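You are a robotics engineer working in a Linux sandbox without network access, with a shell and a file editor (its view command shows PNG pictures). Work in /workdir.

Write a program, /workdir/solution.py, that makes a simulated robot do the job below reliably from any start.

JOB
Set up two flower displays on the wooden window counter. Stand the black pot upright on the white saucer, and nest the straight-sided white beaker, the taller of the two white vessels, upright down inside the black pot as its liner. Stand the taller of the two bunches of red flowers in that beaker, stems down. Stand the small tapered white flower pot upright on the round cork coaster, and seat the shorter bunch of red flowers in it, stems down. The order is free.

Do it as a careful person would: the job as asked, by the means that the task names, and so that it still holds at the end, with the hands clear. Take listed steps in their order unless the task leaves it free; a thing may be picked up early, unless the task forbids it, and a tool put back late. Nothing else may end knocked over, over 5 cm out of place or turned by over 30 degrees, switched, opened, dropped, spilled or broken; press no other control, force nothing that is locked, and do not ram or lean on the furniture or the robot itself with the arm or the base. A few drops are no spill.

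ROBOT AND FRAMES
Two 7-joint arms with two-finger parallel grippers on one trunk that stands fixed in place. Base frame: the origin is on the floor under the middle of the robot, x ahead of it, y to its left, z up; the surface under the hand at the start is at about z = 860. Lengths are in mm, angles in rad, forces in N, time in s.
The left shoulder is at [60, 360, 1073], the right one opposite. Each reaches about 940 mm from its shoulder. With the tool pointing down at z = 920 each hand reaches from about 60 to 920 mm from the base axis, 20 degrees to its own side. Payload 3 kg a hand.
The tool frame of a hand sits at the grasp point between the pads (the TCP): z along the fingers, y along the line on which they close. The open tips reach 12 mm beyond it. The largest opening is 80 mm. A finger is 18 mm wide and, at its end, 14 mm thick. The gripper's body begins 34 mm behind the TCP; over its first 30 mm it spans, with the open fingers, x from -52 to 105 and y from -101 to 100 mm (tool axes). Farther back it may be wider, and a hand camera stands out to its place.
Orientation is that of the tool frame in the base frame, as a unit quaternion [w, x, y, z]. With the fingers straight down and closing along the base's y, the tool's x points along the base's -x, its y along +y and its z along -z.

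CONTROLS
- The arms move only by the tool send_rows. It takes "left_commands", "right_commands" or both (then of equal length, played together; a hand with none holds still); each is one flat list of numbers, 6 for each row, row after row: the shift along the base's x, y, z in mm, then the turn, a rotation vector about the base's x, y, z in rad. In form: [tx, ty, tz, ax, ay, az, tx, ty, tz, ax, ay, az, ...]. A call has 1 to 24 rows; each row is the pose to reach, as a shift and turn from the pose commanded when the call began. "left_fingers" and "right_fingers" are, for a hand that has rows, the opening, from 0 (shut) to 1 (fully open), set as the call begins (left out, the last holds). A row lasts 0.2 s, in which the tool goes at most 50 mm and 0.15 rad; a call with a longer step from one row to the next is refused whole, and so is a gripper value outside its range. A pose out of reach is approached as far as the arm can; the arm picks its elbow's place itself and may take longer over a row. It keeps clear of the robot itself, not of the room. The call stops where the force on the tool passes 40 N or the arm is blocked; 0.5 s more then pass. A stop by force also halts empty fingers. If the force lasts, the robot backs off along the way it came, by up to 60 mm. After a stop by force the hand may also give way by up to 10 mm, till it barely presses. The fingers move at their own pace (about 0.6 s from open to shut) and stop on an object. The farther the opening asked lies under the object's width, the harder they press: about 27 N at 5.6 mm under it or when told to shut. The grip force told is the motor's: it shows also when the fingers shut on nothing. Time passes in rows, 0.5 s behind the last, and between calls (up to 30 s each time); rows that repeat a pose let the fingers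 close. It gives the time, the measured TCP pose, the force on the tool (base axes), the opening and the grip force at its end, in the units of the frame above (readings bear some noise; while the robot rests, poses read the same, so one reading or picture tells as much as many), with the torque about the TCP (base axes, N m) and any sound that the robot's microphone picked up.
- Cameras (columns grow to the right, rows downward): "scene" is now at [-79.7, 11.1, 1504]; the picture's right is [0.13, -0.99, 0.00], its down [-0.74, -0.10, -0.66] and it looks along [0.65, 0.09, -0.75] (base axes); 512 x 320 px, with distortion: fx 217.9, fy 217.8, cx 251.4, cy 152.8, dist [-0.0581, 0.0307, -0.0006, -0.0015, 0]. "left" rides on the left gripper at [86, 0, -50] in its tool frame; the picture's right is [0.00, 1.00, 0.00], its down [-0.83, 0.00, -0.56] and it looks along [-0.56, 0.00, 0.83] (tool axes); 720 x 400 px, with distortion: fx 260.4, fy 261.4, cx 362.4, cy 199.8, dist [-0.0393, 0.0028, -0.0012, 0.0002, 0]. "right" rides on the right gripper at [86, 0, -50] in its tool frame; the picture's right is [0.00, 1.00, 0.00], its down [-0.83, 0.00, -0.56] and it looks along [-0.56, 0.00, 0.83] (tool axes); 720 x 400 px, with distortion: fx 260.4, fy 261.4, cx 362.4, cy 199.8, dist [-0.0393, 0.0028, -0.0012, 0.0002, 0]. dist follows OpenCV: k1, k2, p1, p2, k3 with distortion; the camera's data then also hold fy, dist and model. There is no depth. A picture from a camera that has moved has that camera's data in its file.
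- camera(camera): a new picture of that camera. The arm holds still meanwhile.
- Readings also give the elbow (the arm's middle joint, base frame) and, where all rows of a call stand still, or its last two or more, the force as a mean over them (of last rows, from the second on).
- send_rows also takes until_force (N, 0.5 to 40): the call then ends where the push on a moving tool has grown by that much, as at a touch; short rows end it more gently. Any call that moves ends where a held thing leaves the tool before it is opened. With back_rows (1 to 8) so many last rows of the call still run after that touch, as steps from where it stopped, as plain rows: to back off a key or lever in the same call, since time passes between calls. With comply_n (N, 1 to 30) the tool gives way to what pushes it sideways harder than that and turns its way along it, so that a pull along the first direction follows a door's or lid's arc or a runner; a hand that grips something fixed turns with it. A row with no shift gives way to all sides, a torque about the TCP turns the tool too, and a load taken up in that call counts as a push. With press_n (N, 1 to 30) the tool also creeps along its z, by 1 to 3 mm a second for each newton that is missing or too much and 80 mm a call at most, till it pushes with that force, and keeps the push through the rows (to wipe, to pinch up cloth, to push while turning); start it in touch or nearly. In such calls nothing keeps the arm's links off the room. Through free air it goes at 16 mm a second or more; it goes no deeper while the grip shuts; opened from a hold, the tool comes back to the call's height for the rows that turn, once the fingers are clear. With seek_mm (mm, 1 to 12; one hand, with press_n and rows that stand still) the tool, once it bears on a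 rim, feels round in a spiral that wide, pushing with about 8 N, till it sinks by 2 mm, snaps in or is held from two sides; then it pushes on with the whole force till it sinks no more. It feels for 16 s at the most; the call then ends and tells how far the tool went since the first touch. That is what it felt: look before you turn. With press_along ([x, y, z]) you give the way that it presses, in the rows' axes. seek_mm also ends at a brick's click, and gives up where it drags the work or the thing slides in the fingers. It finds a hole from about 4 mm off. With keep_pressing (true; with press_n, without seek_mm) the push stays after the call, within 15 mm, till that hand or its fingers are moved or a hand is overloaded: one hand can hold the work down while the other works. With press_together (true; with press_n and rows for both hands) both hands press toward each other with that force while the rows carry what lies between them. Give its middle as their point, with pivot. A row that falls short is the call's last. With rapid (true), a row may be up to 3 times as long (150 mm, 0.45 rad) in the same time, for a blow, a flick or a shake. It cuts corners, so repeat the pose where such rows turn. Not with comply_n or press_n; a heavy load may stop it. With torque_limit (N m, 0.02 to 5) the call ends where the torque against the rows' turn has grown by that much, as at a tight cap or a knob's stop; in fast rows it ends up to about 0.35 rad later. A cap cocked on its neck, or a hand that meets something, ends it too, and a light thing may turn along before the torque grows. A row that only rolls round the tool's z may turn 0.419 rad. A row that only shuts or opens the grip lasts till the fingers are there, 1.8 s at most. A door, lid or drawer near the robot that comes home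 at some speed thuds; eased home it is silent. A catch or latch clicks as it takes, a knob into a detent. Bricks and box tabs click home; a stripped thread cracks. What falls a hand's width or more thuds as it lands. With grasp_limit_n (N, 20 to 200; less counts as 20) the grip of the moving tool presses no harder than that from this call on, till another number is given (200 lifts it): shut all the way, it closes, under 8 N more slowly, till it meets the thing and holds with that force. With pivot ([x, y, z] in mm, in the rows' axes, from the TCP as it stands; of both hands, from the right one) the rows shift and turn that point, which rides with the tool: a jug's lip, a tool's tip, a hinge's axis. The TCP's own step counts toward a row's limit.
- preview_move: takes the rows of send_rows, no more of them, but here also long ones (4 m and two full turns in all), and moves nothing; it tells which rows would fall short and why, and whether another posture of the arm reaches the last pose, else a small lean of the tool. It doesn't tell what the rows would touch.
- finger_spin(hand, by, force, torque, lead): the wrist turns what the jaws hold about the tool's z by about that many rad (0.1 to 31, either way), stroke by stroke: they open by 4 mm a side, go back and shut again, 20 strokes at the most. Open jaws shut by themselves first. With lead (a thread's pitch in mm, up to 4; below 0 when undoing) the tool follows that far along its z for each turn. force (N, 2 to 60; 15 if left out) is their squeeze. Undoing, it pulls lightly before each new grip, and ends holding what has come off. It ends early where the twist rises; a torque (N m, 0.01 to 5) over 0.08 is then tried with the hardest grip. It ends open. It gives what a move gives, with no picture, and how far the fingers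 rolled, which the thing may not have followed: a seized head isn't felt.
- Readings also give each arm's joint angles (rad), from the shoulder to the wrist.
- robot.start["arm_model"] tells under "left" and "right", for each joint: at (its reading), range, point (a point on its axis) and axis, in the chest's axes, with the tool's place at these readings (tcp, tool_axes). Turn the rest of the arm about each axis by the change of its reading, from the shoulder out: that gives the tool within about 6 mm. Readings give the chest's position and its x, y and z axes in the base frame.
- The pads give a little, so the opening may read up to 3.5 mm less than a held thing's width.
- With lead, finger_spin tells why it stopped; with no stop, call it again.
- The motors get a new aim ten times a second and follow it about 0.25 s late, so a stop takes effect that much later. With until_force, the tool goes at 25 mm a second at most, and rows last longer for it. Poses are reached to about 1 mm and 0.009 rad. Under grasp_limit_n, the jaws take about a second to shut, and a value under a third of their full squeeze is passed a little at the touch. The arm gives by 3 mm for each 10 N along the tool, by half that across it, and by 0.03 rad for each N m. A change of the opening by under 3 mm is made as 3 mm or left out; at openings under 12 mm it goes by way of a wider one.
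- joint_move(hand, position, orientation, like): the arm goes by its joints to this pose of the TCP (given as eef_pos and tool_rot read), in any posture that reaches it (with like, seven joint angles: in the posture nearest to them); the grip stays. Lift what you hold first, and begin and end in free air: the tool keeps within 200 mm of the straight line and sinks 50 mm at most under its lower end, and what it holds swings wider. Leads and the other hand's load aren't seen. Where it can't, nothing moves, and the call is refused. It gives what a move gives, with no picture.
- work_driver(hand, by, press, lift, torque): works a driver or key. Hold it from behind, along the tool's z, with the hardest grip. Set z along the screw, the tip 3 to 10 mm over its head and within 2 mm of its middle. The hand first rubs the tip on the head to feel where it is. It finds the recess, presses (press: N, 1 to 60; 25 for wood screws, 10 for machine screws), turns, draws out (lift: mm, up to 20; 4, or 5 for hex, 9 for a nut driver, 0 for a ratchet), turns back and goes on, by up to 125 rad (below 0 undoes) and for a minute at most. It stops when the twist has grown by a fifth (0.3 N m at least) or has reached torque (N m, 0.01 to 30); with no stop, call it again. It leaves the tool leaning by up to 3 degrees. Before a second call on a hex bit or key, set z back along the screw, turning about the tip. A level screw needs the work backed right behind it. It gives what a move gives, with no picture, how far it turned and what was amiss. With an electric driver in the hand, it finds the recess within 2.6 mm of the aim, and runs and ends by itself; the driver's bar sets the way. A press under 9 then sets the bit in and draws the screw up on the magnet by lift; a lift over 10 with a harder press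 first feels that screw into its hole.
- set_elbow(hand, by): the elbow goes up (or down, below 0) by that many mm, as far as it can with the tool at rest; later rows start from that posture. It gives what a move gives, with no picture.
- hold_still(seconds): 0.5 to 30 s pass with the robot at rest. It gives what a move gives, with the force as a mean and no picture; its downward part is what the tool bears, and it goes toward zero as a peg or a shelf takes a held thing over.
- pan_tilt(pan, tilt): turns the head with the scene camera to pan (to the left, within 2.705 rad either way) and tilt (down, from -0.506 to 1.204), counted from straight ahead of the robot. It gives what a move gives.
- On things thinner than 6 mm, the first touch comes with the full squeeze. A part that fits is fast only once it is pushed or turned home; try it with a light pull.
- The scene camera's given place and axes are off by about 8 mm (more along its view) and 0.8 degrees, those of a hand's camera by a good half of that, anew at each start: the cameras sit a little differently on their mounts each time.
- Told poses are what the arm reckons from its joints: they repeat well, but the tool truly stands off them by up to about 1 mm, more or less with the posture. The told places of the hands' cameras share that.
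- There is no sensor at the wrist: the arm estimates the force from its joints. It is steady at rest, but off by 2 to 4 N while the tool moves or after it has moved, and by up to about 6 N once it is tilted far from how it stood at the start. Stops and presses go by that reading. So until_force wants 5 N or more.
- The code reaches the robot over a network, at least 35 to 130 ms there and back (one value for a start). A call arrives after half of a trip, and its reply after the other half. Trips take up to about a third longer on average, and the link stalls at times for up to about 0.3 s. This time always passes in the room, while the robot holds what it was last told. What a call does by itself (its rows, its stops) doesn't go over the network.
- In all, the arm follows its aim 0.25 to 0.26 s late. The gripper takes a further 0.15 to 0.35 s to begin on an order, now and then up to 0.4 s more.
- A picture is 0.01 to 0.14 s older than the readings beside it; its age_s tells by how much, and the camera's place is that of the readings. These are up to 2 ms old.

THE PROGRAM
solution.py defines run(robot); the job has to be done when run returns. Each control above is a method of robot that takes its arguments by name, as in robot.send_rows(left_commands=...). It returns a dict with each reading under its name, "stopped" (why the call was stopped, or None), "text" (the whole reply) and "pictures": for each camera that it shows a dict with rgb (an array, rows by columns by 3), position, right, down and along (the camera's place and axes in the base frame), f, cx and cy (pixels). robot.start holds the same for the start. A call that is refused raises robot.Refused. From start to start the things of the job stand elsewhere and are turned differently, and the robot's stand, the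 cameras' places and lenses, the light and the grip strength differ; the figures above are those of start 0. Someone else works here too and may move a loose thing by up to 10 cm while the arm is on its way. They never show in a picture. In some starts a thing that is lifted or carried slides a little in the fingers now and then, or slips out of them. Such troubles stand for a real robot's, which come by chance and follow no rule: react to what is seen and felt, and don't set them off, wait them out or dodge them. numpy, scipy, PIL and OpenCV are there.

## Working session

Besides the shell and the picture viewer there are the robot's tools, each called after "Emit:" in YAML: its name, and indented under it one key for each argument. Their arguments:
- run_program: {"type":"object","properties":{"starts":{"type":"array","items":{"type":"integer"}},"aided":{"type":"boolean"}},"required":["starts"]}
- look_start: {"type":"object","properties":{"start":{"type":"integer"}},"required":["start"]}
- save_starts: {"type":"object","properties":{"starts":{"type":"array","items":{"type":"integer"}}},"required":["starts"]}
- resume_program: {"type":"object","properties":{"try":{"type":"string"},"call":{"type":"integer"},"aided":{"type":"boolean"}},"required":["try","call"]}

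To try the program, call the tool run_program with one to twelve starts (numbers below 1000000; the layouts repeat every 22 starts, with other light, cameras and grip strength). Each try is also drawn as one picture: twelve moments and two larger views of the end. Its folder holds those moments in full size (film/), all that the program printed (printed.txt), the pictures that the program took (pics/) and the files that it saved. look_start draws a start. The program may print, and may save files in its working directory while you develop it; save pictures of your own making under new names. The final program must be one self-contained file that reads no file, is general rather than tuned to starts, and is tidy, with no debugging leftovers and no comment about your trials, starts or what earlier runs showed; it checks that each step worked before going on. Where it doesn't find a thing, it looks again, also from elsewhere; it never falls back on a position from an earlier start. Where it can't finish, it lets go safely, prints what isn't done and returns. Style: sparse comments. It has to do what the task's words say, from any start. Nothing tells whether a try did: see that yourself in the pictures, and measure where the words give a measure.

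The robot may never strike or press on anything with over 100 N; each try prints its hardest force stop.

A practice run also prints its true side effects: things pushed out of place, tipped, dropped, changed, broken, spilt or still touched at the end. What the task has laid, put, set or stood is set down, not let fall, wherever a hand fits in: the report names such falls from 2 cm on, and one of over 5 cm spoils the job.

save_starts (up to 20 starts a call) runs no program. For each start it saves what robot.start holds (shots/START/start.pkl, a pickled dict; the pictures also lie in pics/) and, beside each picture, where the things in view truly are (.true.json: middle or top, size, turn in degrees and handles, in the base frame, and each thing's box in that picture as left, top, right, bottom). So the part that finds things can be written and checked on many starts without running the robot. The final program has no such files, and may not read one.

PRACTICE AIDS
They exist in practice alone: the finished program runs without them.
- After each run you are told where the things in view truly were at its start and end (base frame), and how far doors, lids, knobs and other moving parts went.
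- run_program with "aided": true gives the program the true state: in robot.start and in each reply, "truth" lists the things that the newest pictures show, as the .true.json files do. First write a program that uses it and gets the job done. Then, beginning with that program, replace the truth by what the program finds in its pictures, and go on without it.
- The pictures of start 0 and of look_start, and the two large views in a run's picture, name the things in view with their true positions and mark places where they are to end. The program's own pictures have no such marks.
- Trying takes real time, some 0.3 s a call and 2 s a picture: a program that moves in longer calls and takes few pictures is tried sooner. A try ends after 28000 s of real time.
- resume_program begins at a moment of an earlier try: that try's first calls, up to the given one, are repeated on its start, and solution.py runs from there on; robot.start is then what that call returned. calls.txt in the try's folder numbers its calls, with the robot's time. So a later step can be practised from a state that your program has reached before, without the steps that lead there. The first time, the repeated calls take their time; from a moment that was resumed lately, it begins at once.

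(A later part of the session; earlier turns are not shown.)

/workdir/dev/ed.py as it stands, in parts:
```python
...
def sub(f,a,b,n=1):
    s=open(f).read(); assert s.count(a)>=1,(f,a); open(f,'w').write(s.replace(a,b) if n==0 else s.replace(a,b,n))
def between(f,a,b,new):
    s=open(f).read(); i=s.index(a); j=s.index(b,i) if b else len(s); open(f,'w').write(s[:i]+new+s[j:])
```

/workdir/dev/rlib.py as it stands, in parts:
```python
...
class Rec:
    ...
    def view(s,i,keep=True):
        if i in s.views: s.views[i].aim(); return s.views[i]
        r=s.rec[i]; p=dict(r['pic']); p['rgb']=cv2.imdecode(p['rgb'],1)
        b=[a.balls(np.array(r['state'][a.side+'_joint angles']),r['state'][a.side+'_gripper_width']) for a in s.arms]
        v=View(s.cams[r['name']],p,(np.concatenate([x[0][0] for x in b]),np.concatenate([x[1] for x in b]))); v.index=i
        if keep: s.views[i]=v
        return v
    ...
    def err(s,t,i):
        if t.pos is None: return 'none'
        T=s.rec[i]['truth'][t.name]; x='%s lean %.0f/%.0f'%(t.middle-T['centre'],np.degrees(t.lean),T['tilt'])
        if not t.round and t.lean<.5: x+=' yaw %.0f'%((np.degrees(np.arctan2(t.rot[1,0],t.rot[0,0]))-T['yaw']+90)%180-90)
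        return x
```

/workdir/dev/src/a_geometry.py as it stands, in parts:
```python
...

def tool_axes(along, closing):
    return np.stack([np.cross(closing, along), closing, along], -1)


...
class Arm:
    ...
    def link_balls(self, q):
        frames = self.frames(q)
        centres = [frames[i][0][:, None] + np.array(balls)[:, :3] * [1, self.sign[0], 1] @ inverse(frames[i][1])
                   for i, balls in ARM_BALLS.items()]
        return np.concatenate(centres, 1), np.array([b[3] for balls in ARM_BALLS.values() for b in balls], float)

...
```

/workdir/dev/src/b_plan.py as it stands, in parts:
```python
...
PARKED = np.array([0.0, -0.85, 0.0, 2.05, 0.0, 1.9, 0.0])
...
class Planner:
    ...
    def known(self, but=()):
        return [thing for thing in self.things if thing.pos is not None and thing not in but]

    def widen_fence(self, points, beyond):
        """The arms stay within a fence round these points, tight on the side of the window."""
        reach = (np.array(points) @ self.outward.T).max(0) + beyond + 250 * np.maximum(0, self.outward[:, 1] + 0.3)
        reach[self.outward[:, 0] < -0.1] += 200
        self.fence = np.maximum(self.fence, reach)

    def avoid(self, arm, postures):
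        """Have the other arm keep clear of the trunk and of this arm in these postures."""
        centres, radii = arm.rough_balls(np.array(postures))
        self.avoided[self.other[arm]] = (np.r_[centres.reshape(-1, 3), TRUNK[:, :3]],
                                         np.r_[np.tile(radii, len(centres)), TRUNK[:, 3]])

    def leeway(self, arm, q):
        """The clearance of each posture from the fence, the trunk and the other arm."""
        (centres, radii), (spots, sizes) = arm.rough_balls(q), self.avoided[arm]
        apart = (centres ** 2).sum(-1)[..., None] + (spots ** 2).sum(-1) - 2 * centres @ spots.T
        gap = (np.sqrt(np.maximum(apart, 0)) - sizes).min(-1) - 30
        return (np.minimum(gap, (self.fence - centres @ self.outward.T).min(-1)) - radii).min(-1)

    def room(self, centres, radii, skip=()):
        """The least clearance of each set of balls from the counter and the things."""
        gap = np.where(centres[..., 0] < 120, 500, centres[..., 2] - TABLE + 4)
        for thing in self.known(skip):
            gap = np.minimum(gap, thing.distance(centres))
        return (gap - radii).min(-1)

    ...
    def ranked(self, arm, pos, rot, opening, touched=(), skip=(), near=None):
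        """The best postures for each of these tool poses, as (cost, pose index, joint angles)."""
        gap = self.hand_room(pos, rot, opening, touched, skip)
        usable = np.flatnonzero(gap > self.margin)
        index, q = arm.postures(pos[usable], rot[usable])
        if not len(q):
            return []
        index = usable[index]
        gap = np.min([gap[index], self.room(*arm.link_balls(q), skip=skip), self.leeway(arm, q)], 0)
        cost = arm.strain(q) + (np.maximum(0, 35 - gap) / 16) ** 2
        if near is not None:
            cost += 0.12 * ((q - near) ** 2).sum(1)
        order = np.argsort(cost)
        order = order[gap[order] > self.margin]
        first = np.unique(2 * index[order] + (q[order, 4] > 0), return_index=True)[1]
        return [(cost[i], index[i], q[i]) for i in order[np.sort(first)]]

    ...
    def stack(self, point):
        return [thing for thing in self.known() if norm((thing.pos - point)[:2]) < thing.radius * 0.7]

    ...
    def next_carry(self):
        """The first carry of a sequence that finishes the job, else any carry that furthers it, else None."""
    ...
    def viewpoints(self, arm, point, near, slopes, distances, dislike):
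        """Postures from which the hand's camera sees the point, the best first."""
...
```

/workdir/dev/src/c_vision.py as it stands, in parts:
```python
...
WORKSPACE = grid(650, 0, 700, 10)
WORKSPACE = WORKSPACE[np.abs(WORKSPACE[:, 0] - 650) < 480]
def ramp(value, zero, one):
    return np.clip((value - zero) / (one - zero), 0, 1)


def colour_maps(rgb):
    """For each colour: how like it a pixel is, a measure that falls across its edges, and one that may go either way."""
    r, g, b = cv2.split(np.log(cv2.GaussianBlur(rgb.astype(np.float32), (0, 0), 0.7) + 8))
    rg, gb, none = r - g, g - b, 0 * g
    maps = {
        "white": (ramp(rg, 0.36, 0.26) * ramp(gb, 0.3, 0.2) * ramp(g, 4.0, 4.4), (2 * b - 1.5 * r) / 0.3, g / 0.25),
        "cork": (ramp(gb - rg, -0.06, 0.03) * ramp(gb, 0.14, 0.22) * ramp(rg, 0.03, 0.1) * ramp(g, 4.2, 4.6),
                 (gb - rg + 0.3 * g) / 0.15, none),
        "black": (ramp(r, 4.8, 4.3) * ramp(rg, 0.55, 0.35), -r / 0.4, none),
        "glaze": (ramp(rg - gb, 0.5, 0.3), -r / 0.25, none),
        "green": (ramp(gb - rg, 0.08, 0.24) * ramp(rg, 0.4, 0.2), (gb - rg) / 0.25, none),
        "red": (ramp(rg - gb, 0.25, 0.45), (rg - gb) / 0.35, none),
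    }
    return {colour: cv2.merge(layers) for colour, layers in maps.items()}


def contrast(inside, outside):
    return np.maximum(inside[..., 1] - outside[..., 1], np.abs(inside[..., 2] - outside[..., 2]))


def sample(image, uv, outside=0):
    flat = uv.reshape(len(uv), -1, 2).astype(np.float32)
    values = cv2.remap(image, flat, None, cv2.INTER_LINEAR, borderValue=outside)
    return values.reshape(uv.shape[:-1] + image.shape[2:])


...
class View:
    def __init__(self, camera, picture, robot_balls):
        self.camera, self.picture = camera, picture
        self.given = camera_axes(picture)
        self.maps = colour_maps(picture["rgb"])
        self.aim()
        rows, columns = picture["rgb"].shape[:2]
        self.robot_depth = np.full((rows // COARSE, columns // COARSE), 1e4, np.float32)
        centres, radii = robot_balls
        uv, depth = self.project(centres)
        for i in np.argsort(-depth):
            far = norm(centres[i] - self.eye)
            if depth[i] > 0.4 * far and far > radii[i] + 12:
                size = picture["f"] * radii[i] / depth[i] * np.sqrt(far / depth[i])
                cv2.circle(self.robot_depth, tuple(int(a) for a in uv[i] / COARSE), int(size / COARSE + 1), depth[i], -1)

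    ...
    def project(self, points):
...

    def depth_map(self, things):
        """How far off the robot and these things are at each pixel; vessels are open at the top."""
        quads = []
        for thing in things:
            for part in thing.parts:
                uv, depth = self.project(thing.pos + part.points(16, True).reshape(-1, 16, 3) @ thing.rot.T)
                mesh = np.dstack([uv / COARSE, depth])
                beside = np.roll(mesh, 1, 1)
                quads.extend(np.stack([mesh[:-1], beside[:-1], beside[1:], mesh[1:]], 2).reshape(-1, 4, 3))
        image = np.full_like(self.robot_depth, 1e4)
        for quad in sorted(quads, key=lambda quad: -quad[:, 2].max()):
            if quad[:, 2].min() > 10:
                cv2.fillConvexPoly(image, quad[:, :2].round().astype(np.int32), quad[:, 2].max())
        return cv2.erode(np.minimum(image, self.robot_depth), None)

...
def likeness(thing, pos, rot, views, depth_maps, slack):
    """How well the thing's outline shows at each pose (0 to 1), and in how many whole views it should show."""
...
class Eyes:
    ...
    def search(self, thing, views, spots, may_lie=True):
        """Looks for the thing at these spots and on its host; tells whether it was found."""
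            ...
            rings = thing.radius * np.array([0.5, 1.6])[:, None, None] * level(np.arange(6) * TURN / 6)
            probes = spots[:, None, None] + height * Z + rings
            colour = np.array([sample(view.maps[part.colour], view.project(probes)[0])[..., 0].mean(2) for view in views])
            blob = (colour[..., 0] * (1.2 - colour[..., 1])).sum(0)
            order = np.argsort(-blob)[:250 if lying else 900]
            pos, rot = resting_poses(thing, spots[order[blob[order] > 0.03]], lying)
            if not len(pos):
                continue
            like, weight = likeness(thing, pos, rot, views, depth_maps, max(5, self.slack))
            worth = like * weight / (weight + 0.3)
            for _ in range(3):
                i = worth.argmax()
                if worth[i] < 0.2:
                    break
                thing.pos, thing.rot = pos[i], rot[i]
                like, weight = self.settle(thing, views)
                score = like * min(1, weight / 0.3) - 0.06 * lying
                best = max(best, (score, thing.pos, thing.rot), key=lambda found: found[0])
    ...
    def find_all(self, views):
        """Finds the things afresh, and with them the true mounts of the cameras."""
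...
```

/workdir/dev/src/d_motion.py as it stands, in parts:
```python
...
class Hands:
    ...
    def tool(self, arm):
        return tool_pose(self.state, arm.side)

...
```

```bash
cd /workdir; free -m; cat /sys/fs/cgroup/memory.max /sys/fs/cgroup/memory.peak /sys/fs/cgroup/memory.events 2>/dev/null; cat /sys/fs/cgroup/memory/memory.{limit_in_bytes,max_usage_in_bytes,oom_control} 2>/dev/null; dmesg 2>/dev/null | tail -8; cat runs/020_start37/calls.txt | tail -22; ls -la runs/020_start37 runs/020_start37/pics; cat dev/tplan.py; cat dev/rlib.py
```

```text
               total        used        free      shared  buff/cache   available
Mem:            3984         320        3544          13         343        3663
Swap:              0           0           0
9223372036854771712
4016562176
oom_kill_disable 0
under_oom 0
oom_kill 0
12 20.1 s joint_move
13 21.7 s joint_move
14 23.3 s joint_move
15 23.4 s camera
16 25.2 s joint_move
17 26.9 s joint_move
18 28.6 s joint_move
19 28.6 s camera
20 30.2 s joint_move
21 31.7 s joint_move
22 33.2 s joint_move
23 35.2 s joint_move
24 37.6 s joint_move
25 37.7 s camera
26 39.5 s joint_move
27 39.5 s camera
28 42.4 s joint_move
29 44.3 s joint_move
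30 44.4 s camera
31 46.3 s joint_move
32 48.1 s joint_move
33 48.2 s camera
runs/020_start37:
total 1524
drwxr-xr-x  4 agent agent    4096 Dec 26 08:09 .
drwxr-xr-x 59 agent agent    4096 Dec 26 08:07 ..
-rw-r--r--  1 agent agent     644 Jan  1  1970 calls.txt
drwxr-xr-x  2 agent agent    4096 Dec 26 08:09 film
-rw-r--r--  1 agent agent 1455960 Jan  1  1970 film.png
-rw-r--r--  1 agent agent     556 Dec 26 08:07 log.txt
drwxr-xr-x  2 agent agent    4096 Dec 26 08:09 pics
-rw-r--r--  1 agent agent       0 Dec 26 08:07 printed.txt
-rw-r--r--  1 agent agent   74467 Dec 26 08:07 solution.py

runs/020_start37/pics:
total 4704
drwxr-xr-x 2 agent agent   4096 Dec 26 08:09 .
drwxr-xr-x 4 agent agent   4096 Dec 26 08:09 ..
-rw-r--r-- 1 agent agent    273 Jan  1  1970 000_left.json
-rw-r--r-- 1 agent agent 389927 Jan  1  1970 000_left.png
-rw-r--r-- 1 agent agent    268 Jan  1  1970 000_right.json
-rw-r--r-- 1 agent agent 463239 Jan  1  1970 000_right.png
-rw-r--r-- 1 agent agent    274 Jan  1  1970 000_scene.json
-rw-r--r-- 1 agent agent 229555 Jan  1  1970 000_scene.png
-rw-r--r-- 1 agent agent    277 Jan  1  1970 003_scene.json
-rw-r--r-- 1 agent agent 231778 Jan  1  1970 003_scene.png
-rw-r--r-- 1 agent agent    280 Jan  1  1970 008_left.json
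-rw-r--r-- 1 agent agent 390462 Jan  1  1970 008_left.png
-rw-r--r-- 1 agent agent    278 Jan  1  1970 011_left.json
-rw-r--r-- 1 agent agent 377074 Jan  1  1970 011_left.png
-rw-r--r-- 1 agent agent    274 Jan  1  1970 018_left.json
-rw-r--r-- 1 agent agent 395057 Jan  1  1970 018_left.png
-rw-r--r-- 1 agent agent    275 Jan  1  1970 023_left.json
-rw-r--r-- 1 agent agent 387416 Jan  1  1970 023_left.png
-rw-r--r-- 1 agent agent    274 Jan  1  1970 030_right.json
-rw-r--r-- 1 agent agent 469718 Jan  1  1970 030_right.png
-rw-r--r-- 1 agent agent    278 Jan  1  1970 033_right.json
-rw-r--r-- 1 agent agent 464325 Jan  1  1970 033_right.png
-rw-r--r-- 1 agent agent    272 Jan  1  1970 036_right.json
-rw-r--r-- 1 agent agent 473268 Jan  1  1970 036_right.png
-rw-r--r-- 1 agent agent    274 Jan  1  1970 040_right.json
-rw-r--r-- 1 agent agent 456181 Jan  1  1970 040_right.png
import sys,pickle,time,json; sys.path.insert(0,'/workdir/dev')
import base
for f in('a_geometry','b_plan'): exec(open(f'/workdir/dev/src/{f}.py').read())
NM={'pot':'black pot','small':'small pot','tall':'tall bunch','short':'short bunch'}
np.set_printoptions(precision=2,suppress=True,linewidth=170)
for s in map(int,sys.argv[1:]):
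    st=pickle.load(open(f'/workdir/shots/{s}/start.pkl','rb')); T={}
    for c in('scene','left','right'): T.update(base.things(json.load(open(f'/workdir/shots/{s}/pics/000_{c}.true.json'))['things']))
    things=make_things(); th={t.name:t for t in things}; arms=[Arm(st,h) for h in('left','right')]
    for n,t in T.items():
        o=th[NM.get(n,n)]; o.pos=np.array([*t['centre'][:2],860.]); o.rot=spin(2,np.radians(t['yaw']))
    def RT(*a): return next(filter(None,(P.route(*(a+(None,))[:5],g) for g in ROUTE_GAPS)),None)
    if len(T)<7: print(s,'missing'); continue
    P=Planner(arms,things); P.widen_fence([t.pos for t in things],175); P.widen_fence([a.shoulder for a in arms]+[a.tool(PARKED)[0][0] for a in arms],160)
    P.counter=np.array([t.pos[:2] for t in things])
    out=[]
    for k in range(9):
        if all(t.done for t in things): break
        t0=time.time(); p=P.next_carry()
        if p is None: out.append('STUCK'); break
        a=p.arm; o=p.thing; r0=RT(a,PARKED,p.approach[0],p.grip.free)
        o.pos=o.pos+a.tool(p.lift[-1])[0][0]-a.tool(p.lift[0])[0][0]
        r1=RT(a,p.lift[-1],p.descent[0],p.grip.free,o)
        o.pos=p.goal; o.rot=a.tool(p.descent[-1])[1][0]@p.grip.rot.T
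        r2=RT(a,p.retreat[-1],PARKED,p.grip.free)
        out.append('%s%s %s c%.1f l%.0f r%s%s%s %ds/%d'%(o.name[:5],'' if p.host else '*',a.side[0],p.cost,np.degrees(np.arccos(-p.grip.rot[2,2])),*[len(r) if r else 'X' for r in(r0,r1,r2)],time.time()-t0,len(P.known_plans)))
    print(s,' | '.join(out),flush=True)
import sys,pickle,time,json,glob; sys.path.insert(0,'/workdir/dev')
import base
for f in('a_geometry','b_plan','c_vision','d_motion'): exec(open(f'/workdir/dev/src/{f}.py').read())
np.set_printoptions(precision=2,suppress=True,linewidth=190)
NM={'pot':'black pot','small':'small pot','tall':'tall bunch','short':'short bunch'}
def draw(view,things,scale=2,W=None,r=1):
    im=cv2.resize(view.picture['rgb'][:,:,::-1],None,fx=scale,fy=scale,interpolation=cv2.INTER_CUBIC)
    W=[t for t in (W or things) if t.pos is not None]
    for t in things:
        if t.pos is None: continue
        dm=view.depth_map([o for o in W if o is not t])
        for part,P,uv,n,sc,seen in view.outlines(t,t.pos[None],t.rot[None],dm,60):
            for p,s in zip(uv[0],seen[0]):
                if np.abs(p).max()<2000: cv2.circle(im,tuple(int(round(a)) for a in (p+.5)*scale-.5),r,(0,255,0) if s else (255,0,255),-1)
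    return im
def crop(view,t,W,size=240,pad=1.35,dots=True):
    uv,_=view.project(t.pos+t.points(12)@t.rot.T); c=(uv.min(0)+uv.max(0))/2; h=np.ptp(uv,axis=0).max()*pad/2+3
    s=size/(2*h); M=np.array([[s,0,-(c[0]-h)*s],[0,s,-(c[1]-h)*s]])
    im=cv2.warpAffine(view.picture['rgb'][:,:,::-1].copy(),M,(size,size),flags=cv2.INTER_CUBIC)
    if dots:
        dm=view.depth_map([o for o in W if o is not t and o.pos is not None])
        for part,P,uv,n,sc,seen in view.outlines(t,t.pos[None],t.rot[None],dm,60):
            for p,se in zip(uv[0],seen[0]):
                q=M@np.r_[p,1]; cv2.circle(im,(int(round(q[0])),int(round(q[1]))),1,(0,255,0) if se else (255,0,255),-1)
    return im
def sheet(ims,cols,out):
    ims=list(ims)
    while len(ims)%cols: ims.append(np.zeros_like(ims[0]))
    cv2.imwrite(out,np.vstack([np.hstack(ims[i:i+cols]) for i in range(0,len(ims),cols)]))
def label(im,s,y=12): cv2.putText(im,s,(2,y),0,.42,(0,0,0),3); cv2.putText(im,s,(2,y),0,.42,(0,255,255),1); return im
class Rec:
    def __init__(s,d):
        s.dir=glob.glob(f'/workdir/runs/{d}*')[0]; s.rec=pickle.load(open(s.dir+'/rec.pkl','rb'))
        st=dict(s.rec[0]['state']); st['pictures']={r['name']:r['pic'] for r in s.rec[:3]}
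        s.arms=[Arm(st,h) for h in('left','right')]; s.things=make_things(); s.T={t.name:t for t in s.things}
        s.cams={'scene':Camera(6,.01),'left':Camera(3,.006),'right':Camera(3,.006)}; s.views={}
        s.planner=Planner(s.arms,s.things); s.eyes=Eyes.__new__(Eyes); Eyes.__init__(s.eyes,None,s.planner); s.eyes.cameras=s.cams
    def __len__(s): return len(s.rec)
    def view(s,i,keep=True):
        if i in s.views: s.views[i].aim(); return s.views[i]
        r=s.rec[i]; p=dict(r['pic']); p['rgb']=cv2.imdecode(p['rgb'],1)
        b=[a.balls(np.array(r['state'][a.side+'_joint angles']),r['state'][a.side+'_gripper_width']) for a in s.arms]
        v=View(s.cams[r['name']],p,(np.concatenate([x[0][0] for x in b]),np.concatenate([x[1] for x in b]))); v.index=i
        if keep: s.views[i]=v
        return v
    def truth(s,i):
        r=s.rec[i]
        for t in s.things:
            T=r['truth'].get(t.name)
            if T is None: t.pos=None; continue
            t.rot=spin(2,np.radians(T['yaw'])); t.tilt=T['tilt']
            if T['tilt']>2 and r['est'][t.name][0] is not None:
                e=r['est'][t.name][1][:,2]; t.rot=swing(Z,unit(unit(e*[1,1,0])*np.sin(np.radians(T['tilt']))+Z*np.cos(np.radians(T['tilt']))))@t.rot
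            t.pos=np.array(T['centre'])-t.rot[:,2]*t.height/2
            if abs(t.pos[2]-TABLE)<1.1: t.pos[2]=TABLE
    def est(s,i):
        for t in s.things: t.pos,t.rot=s.rec[i]['est'][t.name]
    def calibrate(s,idx,reaches=(14,9,6,4,3,3)):
        s.truth(idx[-1]); V=[s.view(i) for i in idx]; K=[t for t in s.things if t.pos is not None]
        fit({t:freedom((.3,.3,.05),(1e-3,1e-3,1e-3)) for t in K},V,K,reaches,list(s.cams.values()))
    def survey_len(s):
        return next((i for i,r in enumerate(s.rec) if i>6 and np.any(r['cams']['left']!=s.rec[i-1]['cams']['left']) and i>=11),len(s.rec))
    def err(s,t,i):
        if t.pos is None: return 'none'
        T=s.rec[i]['truth'][t.name]; x='%s lean %.0f/%.0f'%(t.middle-T['centre'],np.degrees(t.lean),T['tilt'])
        if not t.round and t.lean<.5: x+=' yaw %.0f'%((np.degrees(np.arctan2(t.rot[1,0],t.rot[0,0]))-T['yaw']+90)%180-90)
        return x
```

```bash
cd /workdir; export OMP_NUM_THREADS=1; /usr/bin/time -v python dev/tplan.py 15 2>&1 | grep -E "Maximum res|Elapsed|\|" ; cat > dev/tmem.py <<'E'
import resource,sys
exec(open('/workdir/dev/rlib.py').read())
def rss(): return resource.getrusage(resource.RUSAGE_SELF).ru_maxrss/1024
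print('imports',rss())
R=Rec('020_start14'); print('rec',rss())
V=[R.view(i) for i in range(12)]; print('views',rss())
t0=time.time(); R.eyes.find_all(V); print('find',rss(),time.time()-t0)
P=R.planner; P.widen_fence([t.pos for t in P.known()],175); P.widen_fence([a.shoulder for a in R.arms]+[a.tool(PARKED)[0][0] for a in R.arms],160); P.counter=np.array([t.pos[:2] for t in P.known()])
for a in R.arms: P.avoid(a,[PARKED])
t0=time.time(); P.viewpoints(R.arms[0],np.array([600,0,890.]),PARKED,(1.0,.8,1.25),(440,380,500),lambda s,r:0); print('viewpoints',rss(),time.time()-t0)
P.avoid(R.arms[1],[PARKED]*3)
t0=time.time(); P.viewpoints(R.arms[0],np.array([600,0,950.]),PARKED,(.5,.35,.7),(230,290,360,440),lambda s,r:0); print('viewpoints',rss(),time.time()-t0)
t0=time.time(); p=P.next_carry(); print('plan',rss(),time.time()-t0,p.cost)
t0=time.time(); print(R.eyes.search(R.T['tall bunch'],V[-5:],WORKSPACE)); print('search',rss(),time.time()-t0)
print([R.err(t,11) for t in R.things])
E
python dev/tmem.py
```

```text
imports 80.9375
rec 106.95703125
views 366.16796875
find 589.41796875 8.700321674346924
viewpoints 589.41796875 0.15961575508117676
viewpoints 698.80078125 0.3349111080169678
plan 698.80078125 1.076681137084961 0.35034921636882027
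True
search 698.80078125 2.230412244796753
['[ 1.54 -1.18  0.02] lean 0/0', '[ 2.24 -2.09 -0.25] lean 0/0', '[ 1.12 -0.93 -0.31] lean 0/0', '[ 0.91 -2.62 -0.53] lean 0/0', '[ 0.23 -1.76  0.29] lean 0/0', '[ 0.7   0.23 -1.51] lean 0/0 yaw 0', '[-0.03 -0.05 -1.  ] lean 0/0 yaw 2']
```

```bash
cd /workdir/dev; export OMP_NUM_THREADS=1; cp -r src src_v020; cat ed.py; grep -n "maps\[" src/*.py; python - <<'E'
from ed import *
sub(A,'''def tool_axes(along, closing):''','''def in_batches(function, *arrays):
    """Applies the function slice by slice, which bounds the memory that it takes."""
    return np.concatenate([function(*(a[i:i + 400] for a in arrays)) for i in range(0, len(arrays[0]), 400)], -1)


def tool_axes(along, closing):''')
sub(B,'''        gap = np.min([gap[index], self.room(*arm.link_balls(q), skip=skip), self.leeway(arm, q)], 0)
''','''        links = in_batches(lambda q: np.minimum(self.room(*arm.link_balls(q), skip=skip), self.leeway(arm, q)), q)
        gap = np.minimum(gap[index], links)
''')
between(C,'def colour_maps(rgb):','def contrast(','''def colour_measures(colour, r, g, b):
    """From log colours: how like the colour they are, a measure that falls across its edges, and one that may go either way."""
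    rg, gb = r - g, g - b
    if colour == "white":
        return ramp(rg, 0.36, 0.26) * ramp(gb, 0.3, 0.2) * ramp(g, 4.0, 4.4), (2 * b - 1.5 * r) / 0.3, g / 0.25
    if colour == "cork":
        like = ramp(gb - rg, -0.06, 0.03) * ramp(gb, 0.14, 0.22) * ramp(rg, 0.03, 0.1) * ramp(g, 4.2, 4.6)
        return like, (gb - rg + 0.3 * g) / 0.15, 0 * g
    if colour == "black":
        return ramp(r, 4.8, 4.3) * ramp(rg, 0.55, 0.35), -r / 0.4, 0 * g
    if colour == "glaze":
        return ramp(rg - gb, 0.5, 0.3), -r / 0.25, 0 * g
    if colour == "green":
        return ramp(gb - rg, 0.08, 0.24) * ramp(rg, 0.4, 0.2), (gb - rg) / 0.25, 0 * g
    return ramp(rg - gb, 0.25, 0.45), (rg - gb) / 0.35, 0 * g


''')
E
sed -n 10,50p src/c_vision.py
```

```text
A,B,C,D,E=['/workdir/dev/src/%s.py'%n for n in('a_geometry','b_plan','c_vision','d_motion','e_job')]
def sub(f,a,b,n=1):
    s=open(f).read(); assert s.count(a)>=1,(f,a); open(f,'w').write(s.replace(a,b) if n==0 else s.replace(a,b,n))
def between(f,a,b,new):
    s=open(f).read(); i=s.index(a); j=s.index(b,i) if b else len(s); open(f,'w').write(s[:i]+new+s[j:])
src/c_vision.py:130:            inside, outside = sample(view.maps[part.colour], uv - reach), sample(view.maps[part.colour], uv + reach)
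src/c_vision.py:150:        profile = np.mean([sample(view.maps[part.colour], lines + k * tangent[:, None]) for k in (-1, 0, 1)], 0)
src/c_vision.py:284:            colour = np.array([sample(view.maps[part.colour], view.project(probes)[0])[..., 0].mean(2) for view in views])
def ramp(value, zero, one):
    return np.clip((value - zero) / (one - zero), 0, 1)


def colour_measures(colour, r, g, b):
    """From log colours: how like the colour they are, a measure that falls across its edges, and one that may go either way."""
    rg, gb = r - g, g - b
    if colour == "white":
        return ramp(rg, 0.36, 0.26) * ramp(gb, 0.3, 0.2) * ramp(g, 4.0, 4.4), (2 * b - 1.5 * r) / 0.3, g / 0.25
    if colour == "cork":
        like = ramp(gb - rg, -0.06, 0.03) * ramp(gb, 0.14, 0.22) * ramp(rg, 0.03, 0.1) * ramp(g, 4.2, 4.6)
        return like, (gb - rg + 0.3 * g) / 0.15, 0 * g
    if colour == "black":
        return ramp(r, 4.8, 4.3) * ramp(rg, 0.55, 0.35), -r / 0.4, 0 * g
    if colour == "glaze":
        return ramp(rg - gb, 0.5, 0.3), -r / 0.25, 0 * g
    if colour == "green":
        return ramp(gb - rg, 0.08, 0.24) * ramp(rg, 0.4, 0.2), (gb - rg) / 0.25, 0 * g
    return ramp(rg - gb, 0.25, 0.45), (rg - gb) / 0.35, 0 * g


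def contrast(inside, outside):
    return np.maximum(inside[..., 1] - outside[..., 1], np.abs(inside[..., 2] - outside[..., 2]))


def sample(image, uv, outside=0):
    flat = uv.reshape(len(uv), -1, 2).astype(np.float32)
    values = cv2.remap(image, flat, None, cv2.INTER_LINEAR, borderValue=outside)
    return values.reshape(uv.shape[:-1] + image.shape[2:])


class Camera:
    """How a camera truly sits on its mount: a shift and a turn from its given place, in its own axes."""

    def __init__(self, shift, turn):
        self.error = np.zeros(6)
        self.sigma = np.repeat([shift, turn], 3)


class View:
    def __init__(self, camera, picture, robot_balls):
```

```bash
cd /workdir/dev; export OMP_NUM_THREADS=1; python - <<'E'
from ed import *
sub(C,"        self.maps = colour_maps(picture[\"rgb\"])\n","        self.log_rgb = np.log(cv2.GaussianBlur(picture[\"rgb\"].astype(np.float32), (0, 0), 0.7) + 8)\n")
sub(C,"def sample(image, uv, outside=0):","def sample(image, uv, outside):")
sub(C,'''    def depth_map(self, things):''','''    def measure(self, colour, uv):
        return np.nan_to_num(np.stack(colour_measures(colour, *np.moveaxis(sample(self.log_rgb, uv, np.nan), -1, 0)), -1))

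    def depth_map(self, things):''')
sub(C,"sample(view.maps[part.colour], uv - reach), sample(view.maps[part.colour], uv + reach)","view.measure(part.colour, uv - reach), view.measure(part.colour, uv + reach)")
sub(C,"sample(view.maps[part.colour], lines + k * tangent[:, None])","view.measure(part.colour, lines + k * tangent[:, None])")
sub(C,"sample(view.maps[part.colour], view.project(probes)[0])","view.measure(part.colour, view.project(probes)[0])")
sub(C,"            like, weight = likeness(thing, pos, rot, views, depth_maps, max(5, self.slack))\n","            like, weight = in_batches(lambda *poses: likeness(thing, *poses, views, depth_maps, max(5, self.slack)), pos, rot)\n")
E
cd ..; python dev/tmem.py; cat dev/t6.py
```

```text
imports 81.2265625
rec 107.19921875
views 164.01171875
find 190.046875 9.452533960342407
viewpoints 190.046875 0.10188984870910645
viewpoints 191.16015625 0.18429350852966309
plan 212.26171875 0.9223523139953613 0.350434766775045
True
search 212.26171875 2.4500892162323
['[ 1.55 -1.18  0.02] lean 0/0', '[ 2.24 -2.09 -0.25] lean 0/0', '[ 1.11 -0.93 -0.31] lean 0/0', '[ 0.92 -2.61 -0.53] lean 0/0', '[ 0.22 -1.76  0.29] lean 0/0', '[ 0.69  0.26 -1.51] lean 0/0 yaw -0', '[-0.07 -0.02 -1.  ] lean 0/0 yaw 2']
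# find_all from the first views, then per-view scores and single-view fits
from rlib import *
S={}
for a in sys.argv[1:]:
    R=Rec(a); n=R.survey_len(); print('==',R.dir,n)
    for k,slack in((4,8),(n,4)):
        t0=time.time(); R.eyes.slack=slack; V=[R.view(i) for i in range(k)]; R.eyes.find_all(V)
        print(k,'%.0fs'%(time.time()-t0),*['\n   %-11s %s %s'%(t.name,R.err(t,0),t.pos is not None and '%.2f(%.1f)'%R.eyes.shows(t,V)) for t in R.things])
    R.eyes.slack=1.5; rng=np.random.default_rng(0)
    for i in range(3,len(R)):
        v=R.view(i,False)
        for t in R.things:
            R.truth(i)
            if t.pos is None or t.tilt>1 or R.rec[i]['held']==t.name or norm(v.eye-t.middle)>500 and R.rec[i]['name']!='scene': continue
            l,w=R.eyes.shows(t,[v])
            if w<.3: continue
            p,r=t.pos,t.rot; t.pos=p+np.r_[rng.normal(0,2.5,2),0]*(t.round or p[2]<862); t.rot=spin(2,rng.normal(0,.2))@r
            l2,w2=R.eyes.settle(t,[v]); yaw=0 if t.round else abs(np.degrees(to_rotvec(t.rot@r.T)[2]))
            S.setdefault((t.name,R.rec[i]['name']=='scene'),[]).append((l,l2,norm(t.pos-p),yaw,int(a[:3]) if '_' not in a else int(a.split('start')[1]),i))
for k,x in sorted(S.items()):
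    x=np.array(x); print('%-22s n%4d like@truth'%(k,len(x)),np.percentile(x[:,0],[2,10,50]),'fitted',np.percentile(x[:,1],[2,10,50]),'err',np.percentile(x[:,2],[50,90,100]),'yaw',np.percentile(x[:,3],[50,90]),'worst',[(int(r[4]),int(r[5])) for r in x[np.argsort(x[:,1])[:3]]],[(int(r[4]),int(r[5])) for r in x[np.argsort(-x[:,2])[:3]]])
```

```bash
cd /workdir; for s in 22 41 23; do echo "=== $s"; grep -B7 -A6 "Looking again" runs/020_start$s/log.txt | cut -c1-170; done
```

```text
=== 22
    locate coaster True [ 0.4  0.8 -0.2] lean 0/0 0.87(1.7) [18, 19]
    held small pot [0.2 1.3 0.9] lean 1/0 0.81(0.7) 0.76(0.6) [18, 19] inhand [-0.6 -0.  12.3]
    lowered True above 0.6 [0.3 1.2 0.3] lean 1/0
    locate small pot True [-0.2  1.2 -0.3] lean 0/0 0.85(2.0) [20, 21]
PLAN black pot -> saucer left cost 0.3 lean 8 1s clock 88.0
    !search black pot True [-29.8 -32.4   4.2] lean 78/0 2025 0s [22]
    locate black pot True [-29.8 -32.4   4.2] lean 78/0 0.58(0.6) [22]
Looking again: things have moved
    locate saucer True [-0.5 -0.7  0.1] lean 0/0 1.00(1.7) [23, 24, 25]
    locate coaster True [ 0.1  1.2 -0.2] lean 0/0 0.98(1.4) [23, 24, 25]
    locate small pot True [ 0.4  1.1 -0.3] lean 0/0 0.92(2.1) [23, 24, 25]
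    !search black pot True [ 1.  -0.1 -0.5] lean 0/0 2025 1s [23, 24, 25]
    locate black pot True [ 1.  -0.1 -0.5] lean 0/0 0.77(1.9) [23, 24, 25]
    locate beaker True [ 0.5 -1.2  0.3] lean 0/0 0.91(2.6) [23, 24, 25]
=== 41
     short bunch [-0.2 -0.7 -1.5] lean 0/0 yaw 10 0.94(6.8) 
     tall bunch  [ 0.3  1.1 -1. ] lean 0/0 yaw 5 0.86(7.3) 
     [array([-2.1,  6.6, -2.6, -0.9,  0.1, -0.3]), array([-2. ,  0.4, -0.8,  0.4,  0.1, -0. ]), array([-1.5, -2.6,  1.9, -0.2, -0.5, -0.5])]
PLAN small pot -> coaster right cost 0.8 lean 0 3s clock 53.8
    locate small pot True [-0.1 -1.4 -0.3] lean 0/0 0.63(1.0) [12]
    !search small pot True [ 28.6 -17.   -3.1] lean 83/0 2025 0s [13]
    locate small pot True [ 28.6 -17.   -3.1] lean 83/0 0.68(1.0) [13]
Looking again: things have moved
    locate saucer True [-0.2 -2.   0. ] lean 0/0 1.00(1.9) [14, 15, 16]
    locate coaster True [ 0.1 -0.8 -0.3] lean 0/0 1.00(0.7) [14, 15, 16]
    !search small pot True [-0.1 -1.2 -0.3] lean 0/0 2025 1s [14, 15, 16]
    locate small pot True [-0.1 -1.2 -0.3] lean 0/0 0.63(2.6) [14, 15, 16]
    locate black pot True [ 1.2 -1.9 -0.5] lean 0/0 0.86(0.7) [14, 15, 16]
    locate beaker True [-0.3 -1.1  0.3] lean 0/0 1.00(0.6) [14, 15, 16]
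    locate short bunch True [ 0.4 -1.6 -1.5] lean 0/0 yaw 17 0.93(1.1) [14, 15, 16]
    locate tall bunch True [ 0.6  0.  -1. ] lean 0/0 yaw 12 0.84(1.6) [14, 15, 16]
  reviewed 14s
PLAN small pot -> coaster right cost 0.9 lean 0 2s clock 75.8
    !search small pot True [176.5 -83.9  -3.8] lean 83/0 2025 0s [17]
    locate small pot True [176.5 -83.9  -3.8] lean 83/0 0.53(0.5) [17]
Looking again: things have moved
    locate saucer True [ 0.3 -2.6  0. ] lean 0/0 1.00(0.6) [18, 19, 20]
    locate coaster True [ 0.3 -0.8 -0.3] lean 0/0 1.00(0.7) [18, 19, 20]
    !search small pot True [ 0.3 -2.1 -0.3] lean 0/0 2025 0s [18, 19, 20]
    locate small pot True [ 0.3 -2.1 -0.3] lean 0/0 0.95(2.1) [18, 19, 20]
    locate black pot True [ 1.6 -0.6 -0.5] lean 0/0 0.88(0.5) [18, 19, 20]
    locate beaker True [-0.5 -1.1  0.3] lean 0/0 1.00(0.6) [18, 19, 20]
--
    held beaker [ 0.4 -1.5 -0.7] lean 1/0 0.95(0.8) 0.94(0.9) [45, 46] inhand [ 0.   0.3 29.6]
    locate black pot True [ 1.  -2.1 -0.5] lean 0/0 0.77(1.1) [47, 48]
    held beaker [ 0.7 -1.8 -0.6] lean 1/0 0.96(0.8) 0.90(0.9) [47, 48] inhand [ 0.6  0.3 29.9]
    lowered True above -0.4 [-0.3 -1.2 -0.2] lean 1/0
    locate beaker True [-0.3 -1.1  0.3] lean 0/0 0.87(1.1) [49, 50]
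PLAN short bunch -> small pot right cost 2.6 lean 46 0s clock 212.4
    locate short bunch True [-0.3 -1.7 -1.5] lean 0/0 yaw 6 1.00(0.5) [51]
Looking again: the short bunch needs another grasp
    locate saucer True [ 1.  -0.3  0. ] lean 0/0 1.00(0.9) [52, 53, 54]
    locate coaster True [-0.4 -0.7 -0.3] lean 0/0 1.00(0.5) [52, 53, 54]
    locate small pot True [ 1.4 -0.9 -0.4] lean 0/0 0.96(0.7) [52, 53, 54]
    locate black pot True [ 1.3 -2.4 -0.5] lean 0/0 0.65(1.1) [52, 53, 54]
    locate beaker True [ 0.8 -1.3  0.3] lean 0/0 0.95(0.9) [52, 53, 54]
    locate short bunch True [ 0.3 -1.6 -1.5] lean 0/0 yaw 10 0.91(1.7) [52, 53, 54]
=== 23
    held beaker [ 0.5 -0.   2.7] lean 0/0 1.00(0.7) 0.80(0.9) [36, 37] inhand [ 0.7  1.  29.4]
    locate black pot True [ 0.5 -0.5 -0.4] lean 0/0 0.75(1.1) [38, 39]
    held beaker [0.5 1.  3.3] lean 0/0 1.00(0.7) 0.76(0.9) [38, 39] inhand [ 0.9  0.1 30.1]
    lowered True above 2.7 [0.1 0.7 3. ] lean 1/0
    locate beaker True [0.6 0.4 0.3] lean 0/0 0.69(1.2) [40, 41]
PLAN short bunch -> small pot right cost 3.8 lean 37 0s clock 190.5
    locate short bunch True [ 2.3 -0.8 -1.5] lean 0/0 yaw 2 1.00(0.5) [42]
Looking again: the short bunch needs another grasp
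    locate saucer True [ 2.6 -1.5  0. ] lean 0/0 0.95(0.8) [43, 44, 45]
    locate coaster True [ 0.8 -1.1 -0.3] lean 0/0 1.00(0.6) [43, 44, 45]
    locate small pot True [ 2.7 -1.7 -0.4] lean 0/0 1.00(0.8) [43, 44, 45]
    locate black pot True [ 2.1 -0.8 -0.4] lean 0/0 0.68(0.8) [43, 44, 45]
    locate beaker True [ 3.  -1.2  0.3] lean 0/0 0.90(0.8) [43, 44, 45]
    locate short bunch True [ 1.4 -0.3 -1.5] lean 0/0 yaw 5 0.95(1.7) [43, 44, 45]
    locate tall bunch True [ 2.3  0.4 -1. ] lean 0/0 yaw -12 0.92(1.8) [43, 44, 45]
  reviewed 15s
PLAN short bunch -> small pot right cost 5.4 lean 37 0s clock 209.4
    locate short bunch True [ 2.6  0.1 -1.5] lean 0/0 yaw -1 0.94(0.8) [46]
Looking again: the short bunch needs another grasp
    locate saucer True [ 2.4 -0.5  0. ] lean 0/0 0.98(0.7) [47, 48, 49]
    locate coaster True [ 0.7 -1.  -0.3] lean 0/0 1.00(0.6) [47, 48, 49]
    locate small pot True [ 2.7 -1.7 -0.4] lean 0/0 1.00(0.8) [47, 48, 49]
    !search black pot True [ 2.3  0.7 -0.5] lean 0/0 2025 1s [47, 48, 49]
    locate black pot True [ 2.3  0.7 -0.5] lean 0/0 0.62(0.6) [47, 48, 49]
    locate beaker True [ 1.8 -1.2  0.3] lean 0/0 1.00(0.2) [47, 48, 49]
```

```bash
cd /workdir; sed -n '18,200p' runs/020_start18/log.txt | cut -c1-190
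```

```text
     [array([-0. ,  0. ,  8.8, -0. , -0.4,  0.3]), array([ 0.2,  7. ,  5.8, -0.2, -0.6,  0.2]), array([-0.6,  2.3, -2.5,  0. ,  0.1, -0.1])]
PLAN small pot -> coaster right cost 0.3 lean 0 21s clock 45.3
   !!MOVED small pot [735.0, -257.0, 888.0] [701.0, -300.0, 888.0] tilt 0 joint_move 69.8
    !search small pot True [ 3.   2.6 -0.4] lean 0/0 2025 0s [12]
    locate small pot True [ 3.   2.6 -0.4] lean 0/0 0.90(1.0) [12]
Looking again: things have moved
    locate saucer True [ 0.4 -0.4 -0. ] lean 0/0 1.00(2.4) [13, 14, 15]
    locate coaster True [ 2.5 -1.1 -0.3] lean 0/0 1.00(2.0) [13, 14, 15]
    locate small pot True [ 0.8 -0.1 -0.4] lean 0/0 0.86(2.5) [13, 14, 15]
    locate black pot True [ 1.3 -0.9 -0.6] lean 0/0 0.89(1.4) [13, 14, 15]
    locate beaker True [ 0.8 -1.3  0.3] lean 0/0 1.00(1.5) [13, 14, 15]
    locate short bunch True [ 0.6 -0.1 -1.5] lean 0/0 yaw -14 0.97(0.5) [13, 14, 15]
    locate tall bunch True [ 2.6  0.  -1. ] lean 0/0 yaw -2 0.91(1.4) [13, 14, 15]
  reviewed 24s
PLAN small pot -> coaster right cost 0.2 lean 0 16s clock 78.0
    locate small pot True [ 1.   0.2 -0.4] lean 0/0 0.99(1.0) [16]
    locate small pot True [ 1.   0.2 -0.4] lean 0/0 0.99(1.0) [17]
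    held small pot [ 1.8  0.4 -0.7] lean 0/0 0.96(1.0) [19] inhand [ 0.9 -0.5 12.9]
    taken w 49.6 [ 1.8  0.4 -0.7] lean 0/0 inhand [ 0.9 -0.5 12.9]
   !!MOVED coaster [460.0, -189.0, 863.0] [422.0, -198.0, 863.0] tilt 0 joint_move 104.9
   !!STOP joint_move stopped (right hand): the held thing left the tool; the commanded pose is now the measured one
Looking again: stopped (right hand): the held thing left the tool; the commanded pose is now the measured one
    locate saucer True [-1.3 -0.5 -0. ] lean 0/0 1.00(2.4) [20, 21, 22]
    locate coaster True [ 5.9  0.3 -0.3] lean 0/0 0.86(2.6) [20, 21, 22]
    !search small pot True [ 0.7 -0.7 -0.6] lean 87/85 2025 0s [20, 21, 22]
    locate small pot True [ 0.7 -0.7 -0.6] lean 87/85 1.00(2.2) [20, 21, 22]
    locate black pot True [ 0.8 -0.6 -0.6] lean 0/0 0.82(1.7) [20, 21, 22]
    locate beaker True [ 0.3 -1.1  0.3] lean 0/0 1.00(0.6) [20, 21, 22]
    locate short bunch True [-0.2  0.4 -1.5] lean 0/0 yaw -5 0.97(1.9) [20, 21, 22]
    locate tall bunch True [ 0.8  0.7 -1. ] lean 0/0 yaw -7 0.87(0.6) [20, 21, 22]
  reviewed 18s
PLAN black pot -> saucer right cost 0.8 lean 8 12s clock 116.3
    locate black pot True [ 1.1 -0.3 -0.5] lean 0/0 0.76(0.6) [23]
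    locate black pot True [ 1.  -0.  -0.5] lean 0/0 0.75(0.6) [24]
    held black pot [ 0.2 -0.7  0. ] lean 1/1 0.77(0.6) [26] inhand [-3.5 40.7 29.9]
    taken w 2.7 [ 0.2 -0.7  0. ] lean 1/1 inhand [-3.5 40.7 29.9]
    locate saucer True [ 1.2 -0.9 -0. ] lean 0/0 0.98(1.5) [27, 28]
    held black pot [-0.4 -0.2 -0.4] lean 1/1 0.73(0.6) 0.55(0.7) [27, 28] inhand [-3.8 41.  29.3]
    locate saucer True [ 0.9 -1.  -0. ] lean 0/0 0.99(1.5) [29, 30]
    held black pot [ 0.1 -0.1 -0.3] lean 1/1 0.71(0.6) 0.55(0.7) [29, 30] inhand [-3.5 40.4 29.7]
    lowered True above 0.3 [-0.7 -0.3 -0.2] lean 1/1
    locate black pot True [ 0.3 -0.6 -0.5] lean 0/0 0.80(1.4) [31, 32]
PLAN small pot -> coaster right cost 3.6 lean 32 11s clock 162.4
    locate small pot True [ 1.2 -0.5 -0.2] lean 86/85 0.99(1.0) [33]
    locate small pot True [ 1.4 -0.6 -0. ] lean 85/85 1.00(1.0) [34]
    held small pot [ 1.6 -1.5 -0.6] lean 87/85 1.00(1.0) [36] inhand [ 6.5 -0.1  9.9]
    taken w 51.3 [ 1.6 -1.5 -0.6] lean 87/85 inhand [ 6.5 -0.1  9.9]
    locate coaster True [ 0.6 -0.7 -0.3] lean 0/0 0.99(1.8) [37, 38]
    held small pot [-0.7  0.3 -0.5] lean 1/1 0.96(1.0) 0.97(0.7) [37, 38] inhand [ 6.4 -0.2  9.3]
    locate coaster True [ 0.8 -0.3 -0.3] lean 0/0 0.99(1.9) [39, 40]
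    held small pot [-0.5  0.7 -0.9] lean 1/1 0.95(1.0) 0.96(0.7) [39, 40] inhand [5.8 0.1 8.7]
    lowered True above 0.2 [-0.5  0.8 -0.2] lean 1/1
    locate small pot True [ 0.2 -0.3 -0.4] lean 0/0 0.96(2.0) [41, 42]
PLAN beaker -> [ 653.9 -241.9  860. ] right cost 0.2 lean 0 15s clock 218.8
    locate beaker True [ 0.7 -0.4  0.3] lean 0/0 1.00(1.0) [43]
    locate beaker True [ 1.2 -0.5  0.3] lean 0/0 1.00(1.0) [44]
    held beaker [ 1.3  0.9 -1.3] lean 0/0 1.00(0.8) [46] inhand [ 0.4 -1.  15.1]
    taken w 57.1 [ 1.3  0.9 -1.3] lean 0/0 inhand [ 0.4 -1.  15.1]
    held beaker [ 1.   0.7 -0.6] lean 1/1 1.00(0.8) 0.80(0.7) [47, 48] inhand [-0.  -0.9 14.9]
    held beaker [ 1.7 -0.1 -0.8] lean 1/1 1.00(0.8) 0.75(0.7) [49, 50] inhand [ 0.3 -0.5 15.1]
    lowered True above -0.7 [ 1.4  0.1 -0.5] lean 1/0
    locate beaker True [ 0.8 -0.4  0.3] lean 0/0 0.88(2.0) [51, 52]
PLAN beaker -> black pot right cost 2.1 lean 26 1s clock 274.1
    locate beaker True [ 0.6 -0.6  0.3] lean 0/0 0.99(0.7) [53]
    locate beaker True [ 0.7 -0.6  0.3] lean 0/0 1.00(0.7) [54]
    held beaker [ 1.1 -0.1 -0.5] lean 3/3 1.00(0.7) [56] inhand [-13.7   1.4  30.5]
    taken w 19.7 [ 1.1 -0.1 -0.5] lean 3/3 inhand [-13.7   1.4  30.5]
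    locate black pot True [ 1.9 -1.3 -0.5] lean 0/0 0.71(1.0) [57, 58]
    held beaker [ 1.9  0.2 -1.1] lean 4/4 1.00(0.7) 0.85(0.8) [57, 58] inhand [-13.3   1.9  30.4]
    locate black pot True [ 1.8 -1.3 -0.5] lean 0/0 0.75(1.0) [59, 60]
    held beaker [ 1.1 -0.5 -2.1] lean 5/4 1.00(0.6) 0.76(0.8) [59, 60] inhand [-12.6   1.2  29.7]
    lowered True above 0.6 [ 0.6 -0.6 -1.3] lean 4/5
    locate beaker True [ 1.4 -0.3  0.2] lean 0/0 0.82(1.0) [61, 62]
PLAN short bunch -> small pot left cost 2.8 lean 46 0s clock 325.8
    locate short bunch True [-0.2 -0.5 -1.5] lean 0/0 yaw 0 1.00(0.5) [63]
Looking again: the short bunch needs another grasp
    locate saucer True [-0.1  2.  -0. ] lean 0/0 0.97(1.7) [64, 65, 66]
    locate coaster True [ 0.9 -0.7 -0.3] lean 0/0 1.00(0.4) [64, 65, 66]
    locate small pot True [ 2.7 -2.2 -0.4] lean 0/0 1.00(0.6) [64, 65, 66]
    locate black pot True [ 0.7  0.5 -0.5] lean 0/0 0.67(1.5) [64, 65, 66]
    locate beaker True [1.3 1.5 0.2] lean 0/0 1.00(0.6) [64, 65, 66]
    locate short bunch True [ 0.6  0.3 -1.5] lean 0/0 yaw -7 0.92(1.7) [64, 65, 66]
    locate tall bunch True [ 5.2 -1.2 -1. ] lean 0/0 yaw -16 0.92(0.4) [64, 65, 66]
  reviewed 14s
PLAN short bunch -> small pot left cost 2.8 lean 37 0s clock 344.1
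    locate short bunch True [ 1.6  1.3 -1.5] lean 0/0 yaw 1 0.97(0.8) [67]
    locate short bunch True [ 1.5  1.7 -1.5] lean 0/0 yaw 5 0.94(0.8) [68]
    held short bunch [ 0.5  0.8 -0.7] lean 1/0 yaw 5 0.96(0.7) [70] inhand [11.7  0.  15.5]
    taken w 67.3 [ 0.5  0.8 -0.7] lean 1/0 yaw 5 inhand [11.7  0.  15.5]
    locate small pot True [ 1.3 -1.2 -0.4] lean 0/0 0.85(1.4) [71, 72]
    held short bunch [ 0.6 -0.6  0.1] lean 0/0 yaw 5 0.77(0.7) 0.84(0.5) [71, 72] inhand [11.8 -0.1 15.9]
    locate small pot True [ 1.2 -1.4 -0.4] lean 0/0 0.86(1.4) [73, 74]
    held short bunch [ 0.6 -0.7  0.1] lean 0/0 yaw 5 0.80(0.7) 0.85(0.5) [73, 74] inhand [11.7 -0.4 15.9]
    lowered True above 0.9 [-0.1 -0.4 -0.6] lean 0/1 yaw 6
    locate short bunch True [ 0.1 -1.3 -0.5] lean 0/0 yaw 6 1.00(1.0) [75, 76]
PLAN tall bunch -> beaker right cost 1.6 lean 83 0s clock 378.1
    locate tall bunch True [ 3.   0.1 -1. ] lean 0/0 yaw -10 0.92(0.7) [77]
    locate tall bunch True [ 3.1  0.2 -1. ] lean 0/0 yaw -9 0.92(0.7) [78]
    held tall bunch [ 2.5  0.9 -0.5] lean 0/0 yaw -8 1.00(0.4) [80] inhand [3.4 0.2 3.2]
    taken w 35.0 [ 2.5  0.9 -0.5] lean 0/0 yaw -8 inhand [3.4 0.2 3.2]
    locate black pot True [ 1.6 -1.2 -0.5] lean 0/0 0.73(0.7) [81, 82]
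    held tall bunch [ 1.3 -0.2 -0.8] lean 1/0 yaw -8 1.00(0.4) 0.72(0.8) [81, 82] inhand [ 3.5 -0.2  2.8]
    locate black pot True [ 1.6 -1.3 -0.5] lean 0/0 0.73(0.7) [83, 84]
    held tall bunch [ 1.  -0.3 -1.5] lean 1/0 yaw -8 0.98(0.4) 0.74(0.8) [83, 84] inhand [ 4.2 -0.   2.9]
    lowered True above 9.7 [ 0.9 -0.5 -1.3] lean 1/0 yaw -8
    locate tall bunch True [ 2.8  0.6 -1.9] lean 5/7 yaw -9 0.87(1.2) [85, 86]
PLAN None 0s clock 424.1
    locate short bunch True [ 1.6 -1.  -0.9] lean 2/0 yaw 4 0.97(0.7) [87, 88, 89]
    locate tall bunch True [ 2.3  1.2 -1.2] lean 5/7 yaw -11 0.90(1.1) [87, 88, 89]
  reviewed 23s
Both flower displays are set up.
END real 1083s {'black pot': ([902.0, -152.0, 909.0], 0), 'saucer': ([901.0, -151.0, 870.0], 0), 'beaker': ([903.0, -152.0, 906.0], 0), 'tall bunch': ([906.0, -150.0, 962.0], 7), 'small pot'
```

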